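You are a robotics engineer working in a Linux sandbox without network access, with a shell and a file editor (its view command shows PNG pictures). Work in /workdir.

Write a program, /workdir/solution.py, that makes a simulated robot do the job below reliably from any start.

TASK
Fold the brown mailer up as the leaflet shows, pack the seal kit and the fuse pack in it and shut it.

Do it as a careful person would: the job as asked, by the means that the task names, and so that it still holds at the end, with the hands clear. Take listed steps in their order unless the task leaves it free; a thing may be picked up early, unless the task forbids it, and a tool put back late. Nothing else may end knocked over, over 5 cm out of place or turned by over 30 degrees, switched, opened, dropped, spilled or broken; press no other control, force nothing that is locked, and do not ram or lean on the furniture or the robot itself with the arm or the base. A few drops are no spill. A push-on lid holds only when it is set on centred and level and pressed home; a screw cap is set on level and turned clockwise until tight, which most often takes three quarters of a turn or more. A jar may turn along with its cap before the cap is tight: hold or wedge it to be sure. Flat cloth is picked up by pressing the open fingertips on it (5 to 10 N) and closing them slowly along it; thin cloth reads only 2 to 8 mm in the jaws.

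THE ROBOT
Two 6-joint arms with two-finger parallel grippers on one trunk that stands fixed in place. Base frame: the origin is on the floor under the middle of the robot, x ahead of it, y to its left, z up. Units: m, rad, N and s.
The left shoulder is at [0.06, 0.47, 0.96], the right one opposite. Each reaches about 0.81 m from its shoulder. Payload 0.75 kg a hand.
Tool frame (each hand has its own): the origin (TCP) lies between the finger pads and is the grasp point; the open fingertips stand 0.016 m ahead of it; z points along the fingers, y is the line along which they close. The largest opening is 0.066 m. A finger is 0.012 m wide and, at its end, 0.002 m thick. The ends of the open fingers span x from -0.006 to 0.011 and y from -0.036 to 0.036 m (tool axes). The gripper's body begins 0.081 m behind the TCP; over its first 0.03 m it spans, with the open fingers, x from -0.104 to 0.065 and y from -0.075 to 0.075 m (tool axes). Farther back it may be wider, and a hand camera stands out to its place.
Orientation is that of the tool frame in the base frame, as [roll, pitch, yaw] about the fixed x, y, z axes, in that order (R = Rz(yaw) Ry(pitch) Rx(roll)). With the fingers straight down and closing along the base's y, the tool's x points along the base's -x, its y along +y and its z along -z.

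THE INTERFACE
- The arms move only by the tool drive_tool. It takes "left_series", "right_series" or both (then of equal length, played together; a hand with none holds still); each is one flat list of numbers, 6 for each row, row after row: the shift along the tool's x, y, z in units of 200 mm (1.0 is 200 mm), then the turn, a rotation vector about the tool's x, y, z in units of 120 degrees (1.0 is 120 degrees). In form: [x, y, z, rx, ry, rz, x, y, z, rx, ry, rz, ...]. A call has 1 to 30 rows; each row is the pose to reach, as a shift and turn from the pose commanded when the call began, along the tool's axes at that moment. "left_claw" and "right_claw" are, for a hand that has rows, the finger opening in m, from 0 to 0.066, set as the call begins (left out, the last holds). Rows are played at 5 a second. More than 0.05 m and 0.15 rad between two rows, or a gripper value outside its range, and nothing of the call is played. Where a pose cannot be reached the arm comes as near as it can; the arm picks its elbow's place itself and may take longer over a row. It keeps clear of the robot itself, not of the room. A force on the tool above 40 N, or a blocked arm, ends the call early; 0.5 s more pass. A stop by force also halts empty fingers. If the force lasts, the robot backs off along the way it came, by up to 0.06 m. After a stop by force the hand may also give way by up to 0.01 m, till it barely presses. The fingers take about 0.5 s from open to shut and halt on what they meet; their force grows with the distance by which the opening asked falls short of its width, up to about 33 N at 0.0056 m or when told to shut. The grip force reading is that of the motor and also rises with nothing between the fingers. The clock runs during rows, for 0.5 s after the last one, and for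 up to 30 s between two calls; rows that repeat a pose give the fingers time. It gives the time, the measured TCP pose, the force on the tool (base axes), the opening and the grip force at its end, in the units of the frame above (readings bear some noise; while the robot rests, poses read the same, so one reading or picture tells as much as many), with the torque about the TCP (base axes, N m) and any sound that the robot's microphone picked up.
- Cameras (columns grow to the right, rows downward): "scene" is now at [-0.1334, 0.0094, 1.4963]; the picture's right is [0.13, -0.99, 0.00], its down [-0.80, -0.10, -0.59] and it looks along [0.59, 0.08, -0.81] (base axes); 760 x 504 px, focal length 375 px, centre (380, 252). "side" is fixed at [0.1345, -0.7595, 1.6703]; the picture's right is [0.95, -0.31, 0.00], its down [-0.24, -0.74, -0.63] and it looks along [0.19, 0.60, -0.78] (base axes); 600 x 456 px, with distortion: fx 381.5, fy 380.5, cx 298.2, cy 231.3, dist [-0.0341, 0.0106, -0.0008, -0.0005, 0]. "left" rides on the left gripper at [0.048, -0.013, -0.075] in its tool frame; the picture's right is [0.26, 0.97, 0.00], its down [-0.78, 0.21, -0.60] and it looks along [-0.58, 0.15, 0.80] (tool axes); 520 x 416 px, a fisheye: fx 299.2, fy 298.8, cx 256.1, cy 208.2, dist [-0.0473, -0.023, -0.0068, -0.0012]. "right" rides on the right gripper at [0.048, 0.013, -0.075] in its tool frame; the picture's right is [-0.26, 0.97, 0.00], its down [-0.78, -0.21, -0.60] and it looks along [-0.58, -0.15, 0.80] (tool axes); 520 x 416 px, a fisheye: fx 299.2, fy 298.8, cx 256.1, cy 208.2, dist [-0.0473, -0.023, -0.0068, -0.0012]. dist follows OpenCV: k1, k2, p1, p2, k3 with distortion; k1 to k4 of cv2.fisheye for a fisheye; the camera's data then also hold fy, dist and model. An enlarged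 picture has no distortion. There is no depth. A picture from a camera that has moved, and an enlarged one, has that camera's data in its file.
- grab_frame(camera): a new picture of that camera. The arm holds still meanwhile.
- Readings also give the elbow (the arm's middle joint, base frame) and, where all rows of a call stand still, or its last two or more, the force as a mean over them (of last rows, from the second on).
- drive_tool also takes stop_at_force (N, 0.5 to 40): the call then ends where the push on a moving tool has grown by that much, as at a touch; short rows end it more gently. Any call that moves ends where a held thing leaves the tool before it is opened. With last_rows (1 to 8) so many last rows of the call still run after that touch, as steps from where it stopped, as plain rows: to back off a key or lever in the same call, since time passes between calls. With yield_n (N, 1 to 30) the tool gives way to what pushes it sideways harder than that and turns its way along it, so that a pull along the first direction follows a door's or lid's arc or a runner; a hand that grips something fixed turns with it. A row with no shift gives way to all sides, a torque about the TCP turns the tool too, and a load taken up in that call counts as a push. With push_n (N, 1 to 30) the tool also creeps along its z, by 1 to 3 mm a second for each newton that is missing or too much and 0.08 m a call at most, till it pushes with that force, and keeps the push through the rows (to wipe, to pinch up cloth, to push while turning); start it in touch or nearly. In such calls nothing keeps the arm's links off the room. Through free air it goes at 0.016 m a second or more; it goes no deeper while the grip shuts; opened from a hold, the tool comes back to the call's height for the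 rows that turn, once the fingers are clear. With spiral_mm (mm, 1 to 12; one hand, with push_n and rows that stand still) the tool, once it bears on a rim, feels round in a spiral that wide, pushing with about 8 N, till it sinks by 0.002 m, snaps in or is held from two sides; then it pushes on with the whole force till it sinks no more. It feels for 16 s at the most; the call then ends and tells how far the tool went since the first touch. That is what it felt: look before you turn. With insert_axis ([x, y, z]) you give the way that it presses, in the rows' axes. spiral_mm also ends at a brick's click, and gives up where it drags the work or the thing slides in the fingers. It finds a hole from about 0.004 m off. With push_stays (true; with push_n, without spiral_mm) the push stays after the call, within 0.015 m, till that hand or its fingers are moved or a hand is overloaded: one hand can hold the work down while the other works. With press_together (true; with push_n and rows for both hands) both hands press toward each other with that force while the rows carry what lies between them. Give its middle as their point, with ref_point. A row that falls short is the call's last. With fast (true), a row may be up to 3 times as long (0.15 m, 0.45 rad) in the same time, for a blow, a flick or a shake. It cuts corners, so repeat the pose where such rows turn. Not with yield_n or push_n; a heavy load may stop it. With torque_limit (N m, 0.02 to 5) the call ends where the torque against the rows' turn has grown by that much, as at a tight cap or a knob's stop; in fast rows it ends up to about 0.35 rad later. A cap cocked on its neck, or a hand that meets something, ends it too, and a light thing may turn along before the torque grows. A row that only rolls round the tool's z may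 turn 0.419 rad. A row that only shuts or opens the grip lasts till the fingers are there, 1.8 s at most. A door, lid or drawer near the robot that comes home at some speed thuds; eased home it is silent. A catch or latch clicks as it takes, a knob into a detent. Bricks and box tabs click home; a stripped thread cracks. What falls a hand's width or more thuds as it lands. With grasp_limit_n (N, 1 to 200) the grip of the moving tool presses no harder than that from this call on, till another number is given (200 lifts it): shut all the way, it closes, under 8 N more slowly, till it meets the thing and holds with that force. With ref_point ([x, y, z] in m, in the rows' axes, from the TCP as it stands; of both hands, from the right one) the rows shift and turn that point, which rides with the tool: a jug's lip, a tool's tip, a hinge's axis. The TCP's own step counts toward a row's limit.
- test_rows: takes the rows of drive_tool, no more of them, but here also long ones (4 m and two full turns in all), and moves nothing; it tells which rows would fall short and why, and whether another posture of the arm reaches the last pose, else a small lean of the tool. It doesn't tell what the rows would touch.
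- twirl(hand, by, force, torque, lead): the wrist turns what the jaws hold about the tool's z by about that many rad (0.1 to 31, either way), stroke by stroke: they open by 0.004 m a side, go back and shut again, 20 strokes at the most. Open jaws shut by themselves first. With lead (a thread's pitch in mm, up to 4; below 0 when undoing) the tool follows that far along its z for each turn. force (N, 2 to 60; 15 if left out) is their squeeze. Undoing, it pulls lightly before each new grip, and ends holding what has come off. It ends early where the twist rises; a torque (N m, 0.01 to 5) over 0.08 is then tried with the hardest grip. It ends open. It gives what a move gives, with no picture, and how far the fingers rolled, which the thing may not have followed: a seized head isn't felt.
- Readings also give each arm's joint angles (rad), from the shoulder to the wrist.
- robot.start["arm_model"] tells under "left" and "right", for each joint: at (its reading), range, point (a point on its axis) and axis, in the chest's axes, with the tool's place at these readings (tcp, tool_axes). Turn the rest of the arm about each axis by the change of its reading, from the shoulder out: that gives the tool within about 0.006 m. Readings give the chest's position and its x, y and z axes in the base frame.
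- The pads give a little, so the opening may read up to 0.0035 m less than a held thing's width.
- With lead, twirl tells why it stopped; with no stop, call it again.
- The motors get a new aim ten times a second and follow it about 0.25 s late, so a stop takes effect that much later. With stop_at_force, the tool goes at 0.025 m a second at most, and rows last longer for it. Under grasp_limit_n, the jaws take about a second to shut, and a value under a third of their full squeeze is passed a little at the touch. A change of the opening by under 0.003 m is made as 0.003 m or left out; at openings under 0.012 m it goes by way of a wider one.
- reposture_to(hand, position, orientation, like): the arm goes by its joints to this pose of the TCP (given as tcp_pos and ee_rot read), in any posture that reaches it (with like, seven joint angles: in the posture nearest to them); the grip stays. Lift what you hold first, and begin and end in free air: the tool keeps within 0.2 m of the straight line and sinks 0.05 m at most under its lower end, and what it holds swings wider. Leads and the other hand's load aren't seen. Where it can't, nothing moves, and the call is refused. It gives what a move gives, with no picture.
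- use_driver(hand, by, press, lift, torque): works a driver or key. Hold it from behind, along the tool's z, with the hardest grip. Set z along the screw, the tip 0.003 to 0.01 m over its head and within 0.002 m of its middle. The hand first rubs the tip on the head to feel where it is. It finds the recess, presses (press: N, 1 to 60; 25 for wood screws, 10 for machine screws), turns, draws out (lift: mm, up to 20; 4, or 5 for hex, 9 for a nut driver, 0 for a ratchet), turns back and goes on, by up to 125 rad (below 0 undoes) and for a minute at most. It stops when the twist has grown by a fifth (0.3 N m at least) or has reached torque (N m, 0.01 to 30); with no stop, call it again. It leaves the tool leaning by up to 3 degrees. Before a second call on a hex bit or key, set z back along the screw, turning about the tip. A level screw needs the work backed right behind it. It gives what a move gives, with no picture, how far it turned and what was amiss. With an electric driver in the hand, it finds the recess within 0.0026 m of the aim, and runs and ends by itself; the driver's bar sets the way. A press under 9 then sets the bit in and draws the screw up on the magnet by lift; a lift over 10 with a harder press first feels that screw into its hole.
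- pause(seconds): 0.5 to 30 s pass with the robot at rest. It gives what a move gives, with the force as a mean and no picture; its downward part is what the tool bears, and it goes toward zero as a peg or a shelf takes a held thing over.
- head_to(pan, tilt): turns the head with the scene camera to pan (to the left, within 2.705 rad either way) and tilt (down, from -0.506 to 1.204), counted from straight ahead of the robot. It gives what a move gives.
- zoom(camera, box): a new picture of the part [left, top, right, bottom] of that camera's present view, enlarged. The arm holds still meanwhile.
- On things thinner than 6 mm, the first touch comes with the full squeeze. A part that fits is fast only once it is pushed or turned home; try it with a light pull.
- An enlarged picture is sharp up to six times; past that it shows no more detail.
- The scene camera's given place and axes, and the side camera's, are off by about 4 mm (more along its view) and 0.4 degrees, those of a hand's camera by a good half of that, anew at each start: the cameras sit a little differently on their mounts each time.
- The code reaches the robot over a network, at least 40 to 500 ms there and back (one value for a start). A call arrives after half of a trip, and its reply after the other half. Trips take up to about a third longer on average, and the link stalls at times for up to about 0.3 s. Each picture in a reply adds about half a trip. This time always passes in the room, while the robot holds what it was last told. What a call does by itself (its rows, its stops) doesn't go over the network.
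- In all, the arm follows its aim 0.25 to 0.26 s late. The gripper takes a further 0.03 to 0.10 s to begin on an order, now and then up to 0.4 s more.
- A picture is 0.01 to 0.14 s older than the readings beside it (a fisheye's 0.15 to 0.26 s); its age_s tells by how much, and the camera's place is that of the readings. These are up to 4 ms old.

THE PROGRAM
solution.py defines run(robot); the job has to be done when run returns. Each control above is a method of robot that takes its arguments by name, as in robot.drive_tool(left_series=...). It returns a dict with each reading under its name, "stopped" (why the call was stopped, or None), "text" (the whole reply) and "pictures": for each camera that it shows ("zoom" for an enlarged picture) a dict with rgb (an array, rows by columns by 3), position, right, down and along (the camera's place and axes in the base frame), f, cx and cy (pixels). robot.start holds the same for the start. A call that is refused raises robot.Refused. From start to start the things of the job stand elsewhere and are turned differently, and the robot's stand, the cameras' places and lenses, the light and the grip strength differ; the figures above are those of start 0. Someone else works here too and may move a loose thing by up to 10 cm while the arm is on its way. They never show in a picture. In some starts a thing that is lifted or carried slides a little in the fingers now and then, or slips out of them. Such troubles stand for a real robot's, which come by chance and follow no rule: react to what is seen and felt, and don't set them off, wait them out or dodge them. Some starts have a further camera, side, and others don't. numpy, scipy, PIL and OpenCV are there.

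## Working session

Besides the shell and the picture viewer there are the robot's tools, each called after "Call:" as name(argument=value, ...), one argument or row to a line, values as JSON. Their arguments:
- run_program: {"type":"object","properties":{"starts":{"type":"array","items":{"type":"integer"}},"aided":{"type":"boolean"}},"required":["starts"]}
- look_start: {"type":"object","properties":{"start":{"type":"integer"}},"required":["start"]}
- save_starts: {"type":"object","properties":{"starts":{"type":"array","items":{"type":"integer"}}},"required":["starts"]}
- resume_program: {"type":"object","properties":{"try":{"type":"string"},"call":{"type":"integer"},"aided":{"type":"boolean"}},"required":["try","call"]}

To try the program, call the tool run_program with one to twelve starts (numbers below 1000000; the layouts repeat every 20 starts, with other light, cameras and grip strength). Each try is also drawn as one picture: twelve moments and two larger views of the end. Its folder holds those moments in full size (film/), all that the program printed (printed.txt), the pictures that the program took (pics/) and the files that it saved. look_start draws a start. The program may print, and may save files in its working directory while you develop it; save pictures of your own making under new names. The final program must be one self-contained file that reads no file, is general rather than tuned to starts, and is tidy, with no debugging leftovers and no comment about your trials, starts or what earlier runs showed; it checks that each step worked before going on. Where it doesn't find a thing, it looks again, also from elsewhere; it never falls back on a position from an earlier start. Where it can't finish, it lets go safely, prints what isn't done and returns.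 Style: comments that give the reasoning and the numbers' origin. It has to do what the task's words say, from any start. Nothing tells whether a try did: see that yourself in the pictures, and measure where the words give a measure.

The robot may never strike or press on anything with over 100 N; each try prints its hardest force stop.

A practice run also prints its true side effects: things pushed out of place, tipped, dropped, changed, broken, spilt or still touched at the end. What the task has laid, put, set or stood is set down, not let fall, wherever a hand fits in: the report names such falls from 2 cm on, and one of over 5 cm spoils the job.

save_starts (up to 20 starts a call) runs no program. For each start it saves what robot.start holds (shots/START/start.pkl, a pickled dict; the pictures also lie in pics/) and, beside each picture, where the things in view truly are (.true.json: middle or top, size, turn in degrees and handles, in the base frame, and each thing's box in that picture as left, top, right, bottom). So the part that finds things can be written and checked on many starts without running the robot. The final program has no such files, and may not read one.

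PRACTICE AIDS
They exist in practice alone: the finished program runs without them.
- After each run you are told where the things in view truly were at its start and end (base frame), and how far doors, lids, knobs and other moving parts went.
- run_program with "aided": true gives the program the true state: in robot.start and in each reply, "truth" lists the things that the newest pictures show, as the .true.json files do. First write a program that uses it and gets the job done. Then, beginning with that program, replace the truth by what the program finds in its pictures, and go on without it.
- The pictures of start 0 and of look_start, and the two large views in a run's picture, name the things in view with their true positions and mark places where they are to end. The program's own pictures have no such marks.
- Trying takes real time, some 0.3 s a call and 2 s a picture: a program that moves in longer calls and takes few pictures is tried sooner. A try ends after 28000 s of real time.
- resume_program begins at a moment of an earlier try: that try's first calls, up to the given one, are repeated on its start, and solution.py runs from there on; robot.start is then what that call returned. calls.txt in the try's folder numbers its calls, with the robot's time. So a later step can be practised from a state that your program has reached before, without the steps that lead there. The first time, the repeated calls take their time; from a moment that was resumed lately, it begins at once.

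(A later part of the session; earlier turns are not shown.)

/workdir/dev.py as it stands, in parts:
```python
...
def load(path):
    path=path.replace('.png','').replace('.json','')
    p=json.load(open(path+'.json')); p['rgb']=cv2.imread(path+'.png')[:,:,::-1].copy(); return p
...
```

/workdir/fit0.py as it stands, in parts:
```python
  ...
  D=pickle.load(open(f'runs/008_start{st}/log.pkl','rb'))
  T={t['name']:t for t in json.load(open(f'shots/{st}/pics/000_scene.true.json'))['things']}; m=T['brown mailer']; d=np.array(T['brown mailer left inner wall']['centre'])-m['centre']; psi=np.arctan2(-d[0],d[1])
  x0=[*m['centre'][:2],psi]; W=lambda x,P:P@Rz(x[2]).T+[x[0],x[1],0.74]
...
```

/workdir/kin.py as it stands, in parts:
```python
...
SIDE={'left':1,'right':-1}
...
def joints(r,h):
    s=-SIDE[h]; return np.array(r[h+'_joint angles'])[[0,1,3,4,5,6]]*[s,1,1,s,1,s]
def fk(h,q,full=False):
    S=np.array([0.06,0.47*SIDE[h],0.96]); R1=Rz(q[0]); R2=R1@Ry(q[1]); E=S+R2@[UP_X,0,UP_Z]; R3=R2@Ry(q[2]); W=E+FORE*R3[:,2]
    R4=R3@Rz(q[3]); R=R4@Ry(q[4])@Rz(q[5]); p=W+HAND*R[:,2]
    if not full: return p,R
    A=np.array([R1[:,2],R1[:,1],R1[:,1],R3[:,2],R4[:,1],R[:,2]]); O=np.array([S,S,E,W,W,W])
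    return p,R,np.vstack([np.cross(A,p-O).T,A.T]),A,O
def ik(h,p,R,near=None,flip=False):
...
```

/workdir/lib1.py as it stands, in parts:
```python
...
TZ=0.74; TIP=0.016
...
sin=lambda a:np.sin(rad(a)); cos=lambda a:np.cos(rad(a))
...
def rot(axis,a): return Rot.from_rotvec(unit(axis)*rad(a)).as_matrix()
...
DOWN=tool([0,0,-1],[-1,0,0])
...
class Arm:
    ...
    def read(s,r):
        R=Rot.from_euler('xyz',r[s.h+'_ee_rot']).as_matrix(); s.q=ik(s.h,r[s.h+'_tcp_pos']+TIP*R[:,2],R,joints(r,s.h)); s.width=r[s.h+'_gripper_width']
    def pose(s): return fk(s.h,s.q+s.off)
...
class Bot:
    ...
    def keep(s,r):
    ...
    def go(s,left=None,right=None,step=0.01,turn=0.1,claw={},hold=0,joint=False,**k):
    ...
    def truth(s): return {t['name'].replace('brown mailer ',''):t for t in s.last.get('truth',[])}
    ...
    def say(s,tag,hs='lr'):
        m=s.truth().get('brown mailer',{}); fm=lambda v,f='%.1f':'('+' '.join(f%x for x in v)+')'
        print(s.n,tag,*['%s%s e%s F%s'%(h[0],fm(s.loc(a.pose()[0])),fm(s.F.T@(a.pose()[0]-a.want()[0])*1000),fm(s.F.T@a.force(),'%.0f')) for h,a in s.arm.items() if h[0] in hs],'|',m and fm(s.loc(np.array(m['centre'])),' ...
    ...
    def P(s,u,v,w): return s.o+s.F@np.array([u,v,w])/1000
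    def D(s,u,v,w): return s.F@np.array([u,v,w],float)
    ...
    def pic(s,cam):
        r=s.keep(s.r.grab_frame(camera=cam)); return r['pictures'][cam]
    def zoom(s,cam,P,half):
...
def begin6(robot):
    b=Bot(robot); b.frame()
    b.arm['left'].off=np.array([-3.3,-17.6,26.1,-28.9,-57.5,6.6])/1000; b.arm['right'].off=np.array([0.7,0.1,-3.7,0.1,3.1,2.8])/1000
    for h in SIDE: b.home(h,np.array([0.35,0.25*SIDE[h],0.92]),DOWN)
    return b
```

View /workdir/tmp/a.png

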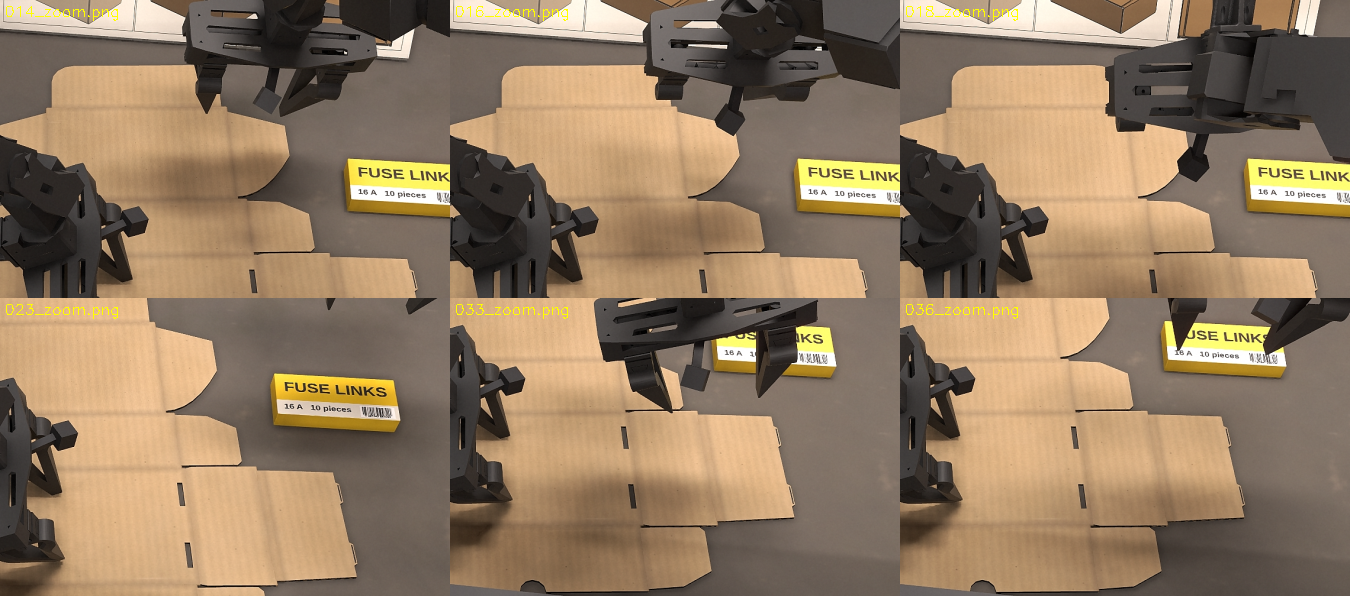

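```bash
cd /workdir
cat > dry.py <<'EOF'
import sys, pickle, json, runpy, numpy as np
from kin import *
class Mock:
    class Refused(Exception): pass
    def __init__(s,st):
        s.start=pickle.load(open(f'shots/{st}/start.pkl','rb')); s.start['truth']=json.load(open(f'shots/{st}/pics/000_scene.true.json'))['things']
        s.q={h:joints(s.start,h) for h in SIDE}; s.n=0; s.t=0
    def out(s,pics={}):
        r=dict(s.start); r['pictures']=pics; s.n+=1
        for h in SIDE:
            q=s.q[h]; p,R=fk(h,q); g=-SIDE[h]; r[h+'_tcp_pos']=p-0.016*R[:,2]; r[h+'_ee_rot']=Rot.from_matrix(R).as_euler('xyz'); r[h+'_joint angles']=[g*q[0],q[1],0,q[2],g*q[3],q[4],g*q[5]]
        return r
    def reposture_to(s,hand,position,orientation,like=None):
        R=Rot.from_euler('xyz',orientation).as_matrix(); s.q[hand]=ik(hand,position+0.016*R[:,2],R); return s.out()
    def drive_tool(s,**k):
        for h in SIDE:
            if h+'_series' not in k: continue
            p0,R0=fk(h,s.q[h]); p0=p0-0.016*R0[:,2]; pp,RR=p0,R0; w=set()
            for r in np.reshape(k[h+'_series'],(-1,6)):
                p=p0+R0@r[:3]*0.2; R=R0@Rot.from_rotvec(r[3:]*np.radians(120)).as_matrix(); q=s.q[h]=ik(h,p+0.016*R[:,2],R,s.q[h])
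                if np.linalg.norm(p-pp)>0.05 or Rot.from_matrix(RR.T@R).magnitude()>0.15: w.add('row too long')
                pp,RR=p,R
                if abs(q[4])<0.15: w.add('singular')
                B=p+np.array([[x,y,z] for x in(-.03,.025) for y in(-.075,.075) for z in(-.075,-.1)]+[[.065,0,-.08],[-.115,.02,-.11],[-.115,-.02,-.11]])@R.T
                if ((B[:,0]<0.19)&(B[:,2]<0.845)).any(): w.add('deck')
                if B[:,2].min()<0.765: w.add('low body')
            if w: print('   DRY',s.n+1,h,w)
        return s.out()
    def grab_frame(s,camera): return s.out({camera:s.start['pictures'][camera]})
    def zoom(s,camera,box): return s.out({'zoom':s.start['pictures'][camera]})
    def pause(s,seconds): return s.out()
    def head_to(s,pan,tilt): return s.out()
import builtins; pr=print
def q(*a,**k):
    if a and isinstance(a[0],str) and ('LIMIT' in a[0] or 'DRY' in a[0]): pr(*a,**k)
builtins.print=q
m=Mock(int(sys.argv[1]) if len(sys.argv)>1 else 6); runpy.run_path('solution.py')['run'](m); pr('dry ok',m.n,'calls')
EOF
cat > e1.py <<'EOF'
def run(robot):
    b=begin6(robot); P=b.P; D=b.D
    RL=b.T([0,-0.5,-1],[0,-1,0])
    b.go(left=(P(0,40,30),RL),claw={'left':0.066},joint=True,step=0.02)
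    b.go(left=[(P(0,40,8),RL),(P(0,40,6),RL,D(0,0,-16))],step=0.003); b.say('hold','l')
    b.zoom('scene',P(0,-130,10),0.1)
    def low(R,w): return min((R@[x,y,0] for x in(-.006,.006) for y in(-w/2-0.002,w/2+0.002)),key=lambda v:v[2])[2]
    for part in('side','ear'):
      for tilt,lean,yaw,w,F in((5,0,0,.066,5),(5,0,0,.066,2),(15,0,0,.066,5),(8,25,6,.066,5),(3,0,0,0,5),(10,0,0,0,5)):
        R=b.F@rot([0,0,1],-yaw)@rot([0,1,0],-lean)@rot([1,0,0],tilt)@DOWN
        u,v=(0,-229) if part=='side' else (85,-150)
        def W(dv,z,f=(0,0,0)):
            o=R[:,1]*(w/2 if w else -0.002); o[2]=-low(R,w); return (P(u,v+dv,z)+o,R,D(*f))
        def H():
            T=b.truth(); a=np.cumsum([T['right '+n]['now'] for n in('outer wall','wall top','inner wall')])
            h=np.dot([63,7,61],sin(a)) if part=='side' else 55*sin(T['right back ear']['now'])+26*sin(T['back wall']['now'])
            p,Rm=b.arm['right'].pose(); return '%.1f/%.1f'%(h,(p[2]+low(Rm,w)-TZ)*1000)
        b.go(right=W(-12,25),joint=True,claw={'right':w},step=0.02)
        b.go(right=W(-6,5),step=0.005)
        b.go(right=W(-5,0,(0,0,-1)),step=0.002)
        b.go(right=W(0,0,(0,F,-0.5)),step=0.001); o=[H()]
        b.go(right=W(0.5,10,(0,F,-0.5)),step=0.003); o.append(H())
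        for t in(1,2,4): b.keep(robot.pause(seconds=t)); o.append(H())
        print(part,tilt,lean,w,F,o)
        b.go(right=W(-12,12))
EOF
cat kin.py lib1.py e1.py > solution.py; python dry.py
```

```text
(no output)
```

Call:
run_program(
  starts=[6],
  aided=true,
)

```text
start 6: the program ran to its end; ended at 241 s after 113 calls; force stops 0; side effects: spares mailer is still touched; picture: runs/012_start6/film.png
truly, at the start (base frame, m): brown mailer middle [0.343, -0.005, 0.741], turned -83.0 degrees; seal kit middle [0.539, 0.279, 0.749], turned 55.0 degrees; brown mailer inside top [0.347, -0.004, 0.743], turned -83.0 degrees; fuse pack middle [0.5, -0.23, 0.749], turned -88.0 degrees; brown mailer left outer wall middle [0.327, 0.124, 0.741], turned to -0.0 degrees (shut 90.0, open 0.0); brown mailer left wall top middle [0.323, 0.159, 0.741], turned to 0.0 degrees (shut 90.0, open 0.0); brown mailer left inner wall middle [0.318, 0.193, 0.741], turned to 0.0 degrees (shut 90.0, open 0.0); brown mailer left back ear middle [0.416, 0.126, 0.741], turned to 0.0 degrees (shut 90.0, open 0.0); brown mailer left front ear middle [0.239, 0.104, 0.741], turned to -0.0 degrees (shut 90.0, open 0.0); brown mailer back wall middle [0.433, 0.006, 0.741], turned to -0.0 degrees (shut 90.0, open 0.0); brown mailer front wall middle [0.253, -0.016, 0.741], turned to 0.0 degrees (shut 90.0, open 0.0); brown mailer left lid wing middle [0.508, 0.127, 0.741], turned to 0.0 degrees (shut 90.0, open 0.0); brown mailer lid middle [0.521, 0.017, 0.741], turned to -0.0 degrees (shut 90.0, open 0.0); brown mailer right outer wall middle [0.359, -0.134, 0.741], turned to -0.0 degrees (shut 90.0, open 0.0); brown mailer right back ear middle [0.446,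 -0.114, 0.741], turned to 0.0 degrees (shut 90.0, open 0.0); brown mailer right front ear middle [0.269, -0.136, 0.741], turned to -0.0 degrees (shut 90.0, open 0.0)
truly, at the end (base frame, m): brown mailer middle [0.343, -0.004, 0.741], turned -83.0 degrees; seal kit middle [0.539, 0.279, 0.749], turned 55.0 degrees; brown mailer inside top [0.347, -0.004, 0.743], turned -83.0 degrees; fuse pack middle [0.5, -0.23, 0.749], turned -88.0 degrees; brown mailer right back ear middle [0.448, -0.113, 0.741], turned to -0.0 degrees (shut 90.0, open 0.0); brown mailer left outer wall middle [0.327, 0.125, 0.742], turned to 0.0 degrees (shut 90.0, open 0.0); brown mailer right wall top middle [0.365, -0.168, 0.742], turned to 0.8 degrees (shut 90.0, open 0.0); brown mailer right inner wall middle [0.369, -0.202, 0.743], turned to 0.9 degrees (shut 90.0, open 0.0); brown mailer right outer wall middle [0.36, -0.133, 0.742], turned to 0.1 degrees (shut 90.0, open 0.0); brown mailer front wall middle [0.254, -0.016, 0.742], turned to 0.0 degrees (shut 90.0, open 0.0); brown mailer back wall middle [0.433, 0.007, 0.741], turned to -0.0 degrees (shut 90.0, open 0.0); brown mailer right lid wing middle [0.536, -0.091, 0.742], turned to 0.0 degrees (shut 90.0, open 0.0); brown mailer left front ear middle [0.239, 0.104, 0.742], turned to 0.0 degrees (shut 90.0, open 0.0); brown mailer left back ear middle [0.416, 0.127, 0.742], turned to 0.0 degrees (shut 90.0, open 0.0); brown mailer left wall top middle [0.322, 0.159, 0.742], turned to -0.0 degrees (shut 90.0, open 0.0); brown mailer left inner wall middle [0.318, 0.193, 0.742], turned to -0.0 degrees (shut 90.0, open 0.0)
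truly, parts that move: brown mailer left outer wall turns from 90 (shut) to 0 (open) degrees: -0 at the start, -0 to -0 on the way, 0 at the end; brown mailer left wall top turns from 90 (shut) to 0 (open) degrees: 0 at the start, 0 to 0 on the way, -0 at the end; brown mailer left inner wall turns from 90 (shut) to 0 (open) degrees: 0 at the start, 0 to 0 on the way, -0 at the end; brown mailer left back ear turns from 90 (shut) to 0 (open) degrees: 0 at the start, 0 to 0 on the way, 0 at the end; brown mailer left front ear turns from 90 (shut) to 0 (open) degrees: -0 at the start, -0 to -0 on the way, 0 at the end; brown mailer back wall turns from 90 (shut) to 0 (open) degrees: -0 at the start, -0 to -0 on the way, -0 at the end; brown mailer front wall turns from 90 (shut) to 0 (open) degrees: 0 at the start, 0 to 0 on the way, 0 at the end; brown mailer left lid wing turns from 90 (shut) to 0 (open) degrees: 0 at the start, 0 to 0 on the way, 0 at the end
4 hold l(-0.2 40.3 5.5) e(-0.2 0.3 -0.5) F(-0 0 -9) | (0 0 1) -83.0  
side 5 0 0.066 5 ['0.0/0.5', '9.0/9.5', '9.3/9.8', '9.3/9.8', '9.4/9.8']
side 5 0 0.066 2 ['2.8/0.4', '11.7/9.4', '11.7/9.4', '11.7/9.4', '11.7/9.5']
side 15 0 0.066 5 ['3.0/0.4', '12.1/9.7', '12.1/9.7', '12.1/9.8', '12.3/9.8']
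side 8 25 0.066 5 ['2.5/1.6', '11.2/10.4', '11.2/10.4', '11.2/10.5', '11.2/10.5']
side 3 0 0 5 ['3.1/0.4', '12.0/9.0', '12.0/9.0', '12.1/9.1', '12.1/9.1']
side 10 0 0 5 ['2.2/0.3', '12.0/10.2', '12.2/10.4', '12.2/10.5', '12.3/10.7']
ear 5 0 0.066 5 ['0.0/-0.0', '6.9/7.1', '7.0/7.2', '7.2/7.3', '7.5/7.5']
ear 5 0 0.066 2 ['0.0/0.1', '6.8/6.9', '7.2/7.3', '7.2/7.3', '7.2/7.3']
ear 15 0 0.066 5 ['0.4/0.2', '6.8/6.6', '6.9/6.8', '7.0/6.8', '7.0/6.9']
ear 8 25 0.066 5 ['0.0/1.7', '6.8/8.3', '6.8/8.3', '6.9/8.4', '7.0/8.5']
ear 3 0 0 5 ['0.0/0.2', '8.2/8.7', '8.6/9.1', '8.8/9.3', '9.2/9.6']
ear 10 0 0 5 ['0.0/-0.1', '8.5/8.7', '8.6/8.7', '8.6/8.8', '8.7/8.8']
```

```bash
cd /workdir && ls && cat kin.py lib1.py
```

```text
dev.py
dry.py
e1.py
e2.py
err.py
fit0.py
ident.py
kin.py
last.sh
lib0.py
lib1.py
mont.py
pics
runs
shots
solution.py
start0
tmp
import numpy as np
from scipy.spatial.transform import Rotation as Rot
SIDE={'left':1,'right':-1}
UP_X,UP_Z,FORE,HAND=0.05955,0.3,0.3,0.216
UPPER=np.hypot(UP_X,UP_Z); BENT=np.arctan2(UP_X,UP_Z)
QMIN=np.array([-3.05,-1.81,0.035,-3.05,-1.83,-3.05]); QMAX=np.array([3.05,1.2217,3.1,3.05,2.199,3.05])
def Ry(a): c,s=np.cos(a),np.sin(a); return np.array([[c,0,s],[0,1,0],[-s,0,c]])
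def Rz(a): c,s=np.cos(a),np.sin(a); return np.array([[c,-s,0],[s,c,0],[0,0,1]])
def joints(r,h):
    s=-SIDE[h]; return np.array(r[h+'_joint angles'])[[0,1,3,4,5,6]]*[s,1,1,s,1,s]
def fk(h,q,full=False):
    S=np.array([0.06,0.47*SIDE[h],0.96]); R1=Rz(q[0]); R2=R1@Ry(q[1]); E=S+R2@[UP_X,0,UP_Z]; R3=R2@Ry(q[2]); W=E+FORE*R3[:,2]
    R4=R3@Rz(q[3]); R=R4@Ry(q[4])@Rz(q[5]); p=W+HAND*R[:,2]
    if not full: return p,R
    A=np.array([R1[:,2],R1[:,1],R1[:,1],R3[:,2],R4[:,1],R[:,2]]); O=np.array([S,S,E,W,W,W])
    return p,R,np.vstack([np.cross(A,p-O).T,A.T]),A,O
def ik(h,p,R,near=None,flip=False):
    d=p-HAND*R[:,2]-[0.06,0.47*SIDE[h],0.96]; q1=np.arctan2(d[1],d[0]); r=np.hypot(d[0],d[1]); L=np.hypot(r,d[2])
    a=np.arccos(np.clip((UPPER**2+L*L-FORE**2)/(2*UPPER*L),-1,1)); b=np.arccos(np.clip((L*L-UPPER**2-FORE**2)/(2*UPPER*FORE),-1,1))
    q2=np.arctan2(r,d[2])-a-BENT; q3=b+BENT; M=(Rz(q1)@Ry(q2+q3)).T@R
    sols=[np.array([q1,q2,q3,np.arctan2(s*M[1,2],s*M[0,2]),s*np.arccos(np.clip(M[2,2],-1,1)),np.arctan2(s*M[2,1],-s*M[2,0])]) for s in(1,-1)]
    if near is None: return sols[int(flip)]
    sols=[near+(q-near+np.pi)%(2*np.pi)-np.pi for q in sols]
    return min(sols,key=lambda q:np.abs(q-near).sum())
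import cv2, time, pickle
TZ=0.74; TIP=0.016
rad=np.radians; deg=np.degrees
sin=lambda a:np.sin(rad(a)); cos=lambda a:np.cos(rad(a))
def unit(v): v=np.asarray(v,float); return v/np.linalg.norm(v)
def rot(axis,a): return Rot.from_rotvec(unit(axis)*rad(a)).as_matrix()
def tool(z,x):
    z=unit(z); x=np.asarray(x,float); x=unit(x-z*(x@z)); return np.stack([x,np.cross(z,x),z],1)
DOWN=tool([0,0,-1],[-1,0,0])
KP=np.array([65,250,250,20,55,20.])
class Arm:
    def __init__(s,h,r):
        s.h=h; s.off=np.zeros(6); s.fric=np.array([2.5,15.3,7,3.5,3.5,3])/1000; s.sagk=np.array([0,42,25,90,45,0])/1000; s.sgn=np.zeros(6)
        s.read(r); s.qc=s.q.copy(); s.goal=s.q.copy(); s.f=np.zeros(3)
    def read(s,r):
        R=Rot.from_euler('xyz',r[s.h+'_ee_rot']).as_matrix(); s.q=ik(s.h,r[s.h+'_tcp_pos']+TIP*R[:,2],R,joints(r,s.h)); s.width=r[s.h+'_gripper_width']
    def pose(s): return fk(s.h,s.q+s.off)
    def want(s): return fk(s.h,s.goal+s.off)
    def sag(s,q):
        p,R,J,A,O=fk(s.h,q,True); return s.sagk*np.cross(A,O[3]+0.1*R[:,2]-O)[:,2],J
    def force(s):
        g,J=s.sag(s.q); w=1/(KP*(0.5*s.fric+0.001)); return np.linalg.lstsq(J[:3].T*w[:,None],w*KP*(s.qc-s.q-g-s.fric*s.sgn),rcond=None)[0]
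class Bot:
    def __init__(s,robot):
        s.r=robot; s.last=dict(robot.start); s.n=0; s.arm={h:Arm(h,robot.start) for h in SIDE}; s.cams={}
    def keep(s,r):
        s.n+=1
        if 'left_tcp_pos' in r:
            s.last=r
            for a in s.arm.values(): a.read(r)
        if 'truth' in r: s.last['truth']=r['truth']
        if r['stopped']: print('STOP',r['stopped'][:90])
        for k in r:
            if k not in s.r.start and not any(w in k for w in('joints allow','taken','times','mean force','stops so far','stopped in','still pressing')): print('  >',k,r[k])
        return r
    def home(s,h,p,R):
        a=s.arm[h]; q=ik(h,p,R); sg=-SIDE[h]
        s.keep(s.r.reposture_to(hand=h,position=[float(v) for v in p-TIP*R[:,2]],orientation=[float(v) for v in Rot.from_matrix(R).as_euler('xyz')],like=[float(v) for v in (sg*q[0],q[1],0,q[2],sg*q[3],q[4],sg*q[5])]))
        a.qc=q; a.goal=a.q.copy()
    def go(s,left=None,right=None,step=0.01,turn=0.1,claw={},hold=0,joint=False,**k):
        W={h:w if isinstance(w,list) else [w] for h,w in(('left',left),('right',right)) if w is not None}
        rows={h:[(s.arm[h].goal,s.arm[h].f)] for h in W}
        M=max(len(w) for w in W.values())
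        for i in range(M):
            seg={}; n=1
            for h,w in W.items():
                a=s.arm[h]; p,R,*f=w[min(i,len(w)-1)]; f=np.asarray(f[0],float) if f else np.zeros(3); q0,f0=rows[h][-1]; p0,R0=fk(h,q0+a.off); R=R0 if R is None else R
                rv=Rot.from_matrix(R0.T@R).as_rotvec(); dq=ik(h,p,R)-a.off-q0; seg[h]=(p0,R0,p-p0,rv,f0,f-f0,q0,dq)
                n=max(n,int(np.ceil(np.linalg.norm(p-p0)/step-1e-3)),int(np.ceil(np.linalg.norm(rv)/turn-1e-3)),int(np.ceil(np.linalg.norm(dq)/turn)) if joint else 1)
            ts=list(np.arange(1,n+1)/n)
            if i==M-1 and step>0.006 and n>1: ts=ts[:-1]+[1-0.4/n,1-0.1/n,1]
            for h,(p0,R0,d,rv,f0,df,q0,dq) in seg.items():
                a=s.arm[h]
                for t in ts:
                    q=q0+dq*t if joint else ik(h,p0+d*t,R0@Rot.from_rotvec(rv*t).as_matrix(),rows[h][-1][0]+a.off)-a.off
                    rows[h].append((q,f0+df*t))
        cm={}
        for h in rows:
            a=s.arm[h]; rows[h]+=[rows[h][-1]]*hold; prev=a.goal; cm[h]=[]
            for q,f in rows[h][1:]:
                a.sgn=np.clip(a.sgn+(q-prev)/0.001,-1,1); prev=q; g,J=a.sag(q); cm[h].append(q+g+a.fric*a.sgn+J[:3].T@f/KP)
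            Q=np.array(cm[h])
            if (Q>QMAX).any() or (Q<QMIN).any() or Q[:,2].min()<0.25: print('LIMIT',h,Q.min(0).round(2),Q.max(0).round(2))
        N=len(cm[h])
        for i in range(0,N,30):
            kw=dict(k)
            for h in rows:
                p0,R0=fk(h,s.arm[h].qc); ser=[]
                for q in cm[h][i:i+30]:
                    p,R=fk(h,q); ser+=list(R0.T@(p-TIP*R[:,2]-p0+TIP*R0[:,2])/0.2)+list(Rot.from_matrix(R0.T@R).as_rotvec()/rad(120))
                kw[h+'_series']=[float(v) for v in ser]
                if h in claw: kw[h+'_claw']=claw[h]
            r=s.keep(s.r.drive_tool(**kw))
            for h in rows: a=s.arm[h]; a.qc=cm[h][i:i+30][-1]; a.goal,a.f=rows[h][1:][i:i+30][-1]
            if r['stopped']:
                for h in rows: a=s.arm[h]; a.qc=a.q.copy(); a.goal=a.q.copy(); a.f=np.zeros(3)
                break
        return r
    def truth(s): return {t['name'].replace('brown mailer ',''):t for t in s.last.get('truth',[])}
    def angles(s): return ' '.join('%s=%.0f'%(''.join(w[0] for w in n.split()) if ' ' in n else n,t['now']) for n,t in sorted(s.truth().items()) if 'now' in t and abs(t['now'])>0.5)
    def say(s,tag,hs='lr'):
        m=s.truth().get('brown mailer',{}); fm=lambda v,f='%.1f':'('+' '.join(f%x for x in v)+')'
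        print(s.n,tag,*['%s%s e%s F%s'%(h[0],fm(s.loc(a.pose()[0])),fm(s.F.T@(a.pose()[0]-a.want()[0])*1000),fm(s.F.T@a.force(),'%.0f')) for h,a in s.arm.items() if h[0] in hs],'|',m and fm(s.loc(np.array(m['centre'])),'%.0f'),m.get('yaw'),m.get('tilt') or '',s.angles())
    def frame(s,c=None,psi=None):
        if c is None:
            T=s.truth(); m=T['brown mailer']; c=m['centre']; psi=m['yaw']+90
            if 'left outer wall' in T and 'right outer wall' in T:
                d=np.array(T['left outer wall']['pivot'])-T['right outer wall']['pivot']; psi=deg(np.arctan2(-d[0],d[1]))
        s.o=np.array([c[0],c[1],TZ]); s.F=rot([0,0,1],psi)
    def P(s,u,v,w): return s.o+s.F@np.array([u,v,w])/1000
    def D(s,u,v,w): return s.F@np.array([u,v,w],float)
    def loc(s,p): return s.F.T@(p-s.o)*1000
    def T(s,z,x): return s.F@tool(z,x)
    def pic(s,cam):
        r=s.keep(s.r.grab_frame(camera=cam)); return r['pictures'][cam]
    def zoom(s,cam,P,half):
        if cam not in s.cams: s.cams[cam]=s.r.start['pictures'].get(cam) or s.pic(cam)
        c=s.cams[cam]; d=P-np.array(c['position']); z=d@c['along']; u=c['cx']+c['f']*(d@c['right'])/z; v=c['cy']+c['f']*(d@c['down'])/z; h=c['f']*half/z
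        H,W=c['rgb'].shape[:2]
        return s.keep(s.r.zoom(camera=cam,box=[int(max(0,u-h*W/H)),int(max(0,v-h)),int(min(W,u+h*W/H)),int(min(H,v+h))]))['pictures']['zoom']
np.set_printoptions(suppress=True,linewidth=200)
def begin6(robot):
    b=Bot(robot); b.frame()
    b.arm['left'].off=np.array([-3.3,-17.6,26.1,-28.9,-57.5,6.6])/1000; b.arm['right'].off=np.array([0.7,0.1,-3.7,0.1,3.1,2.8])/1000
    for h in SIDE: b.home(h,np.array([0.35,0.25*SIDE[h],0.92]),DOWN)
    return b
```

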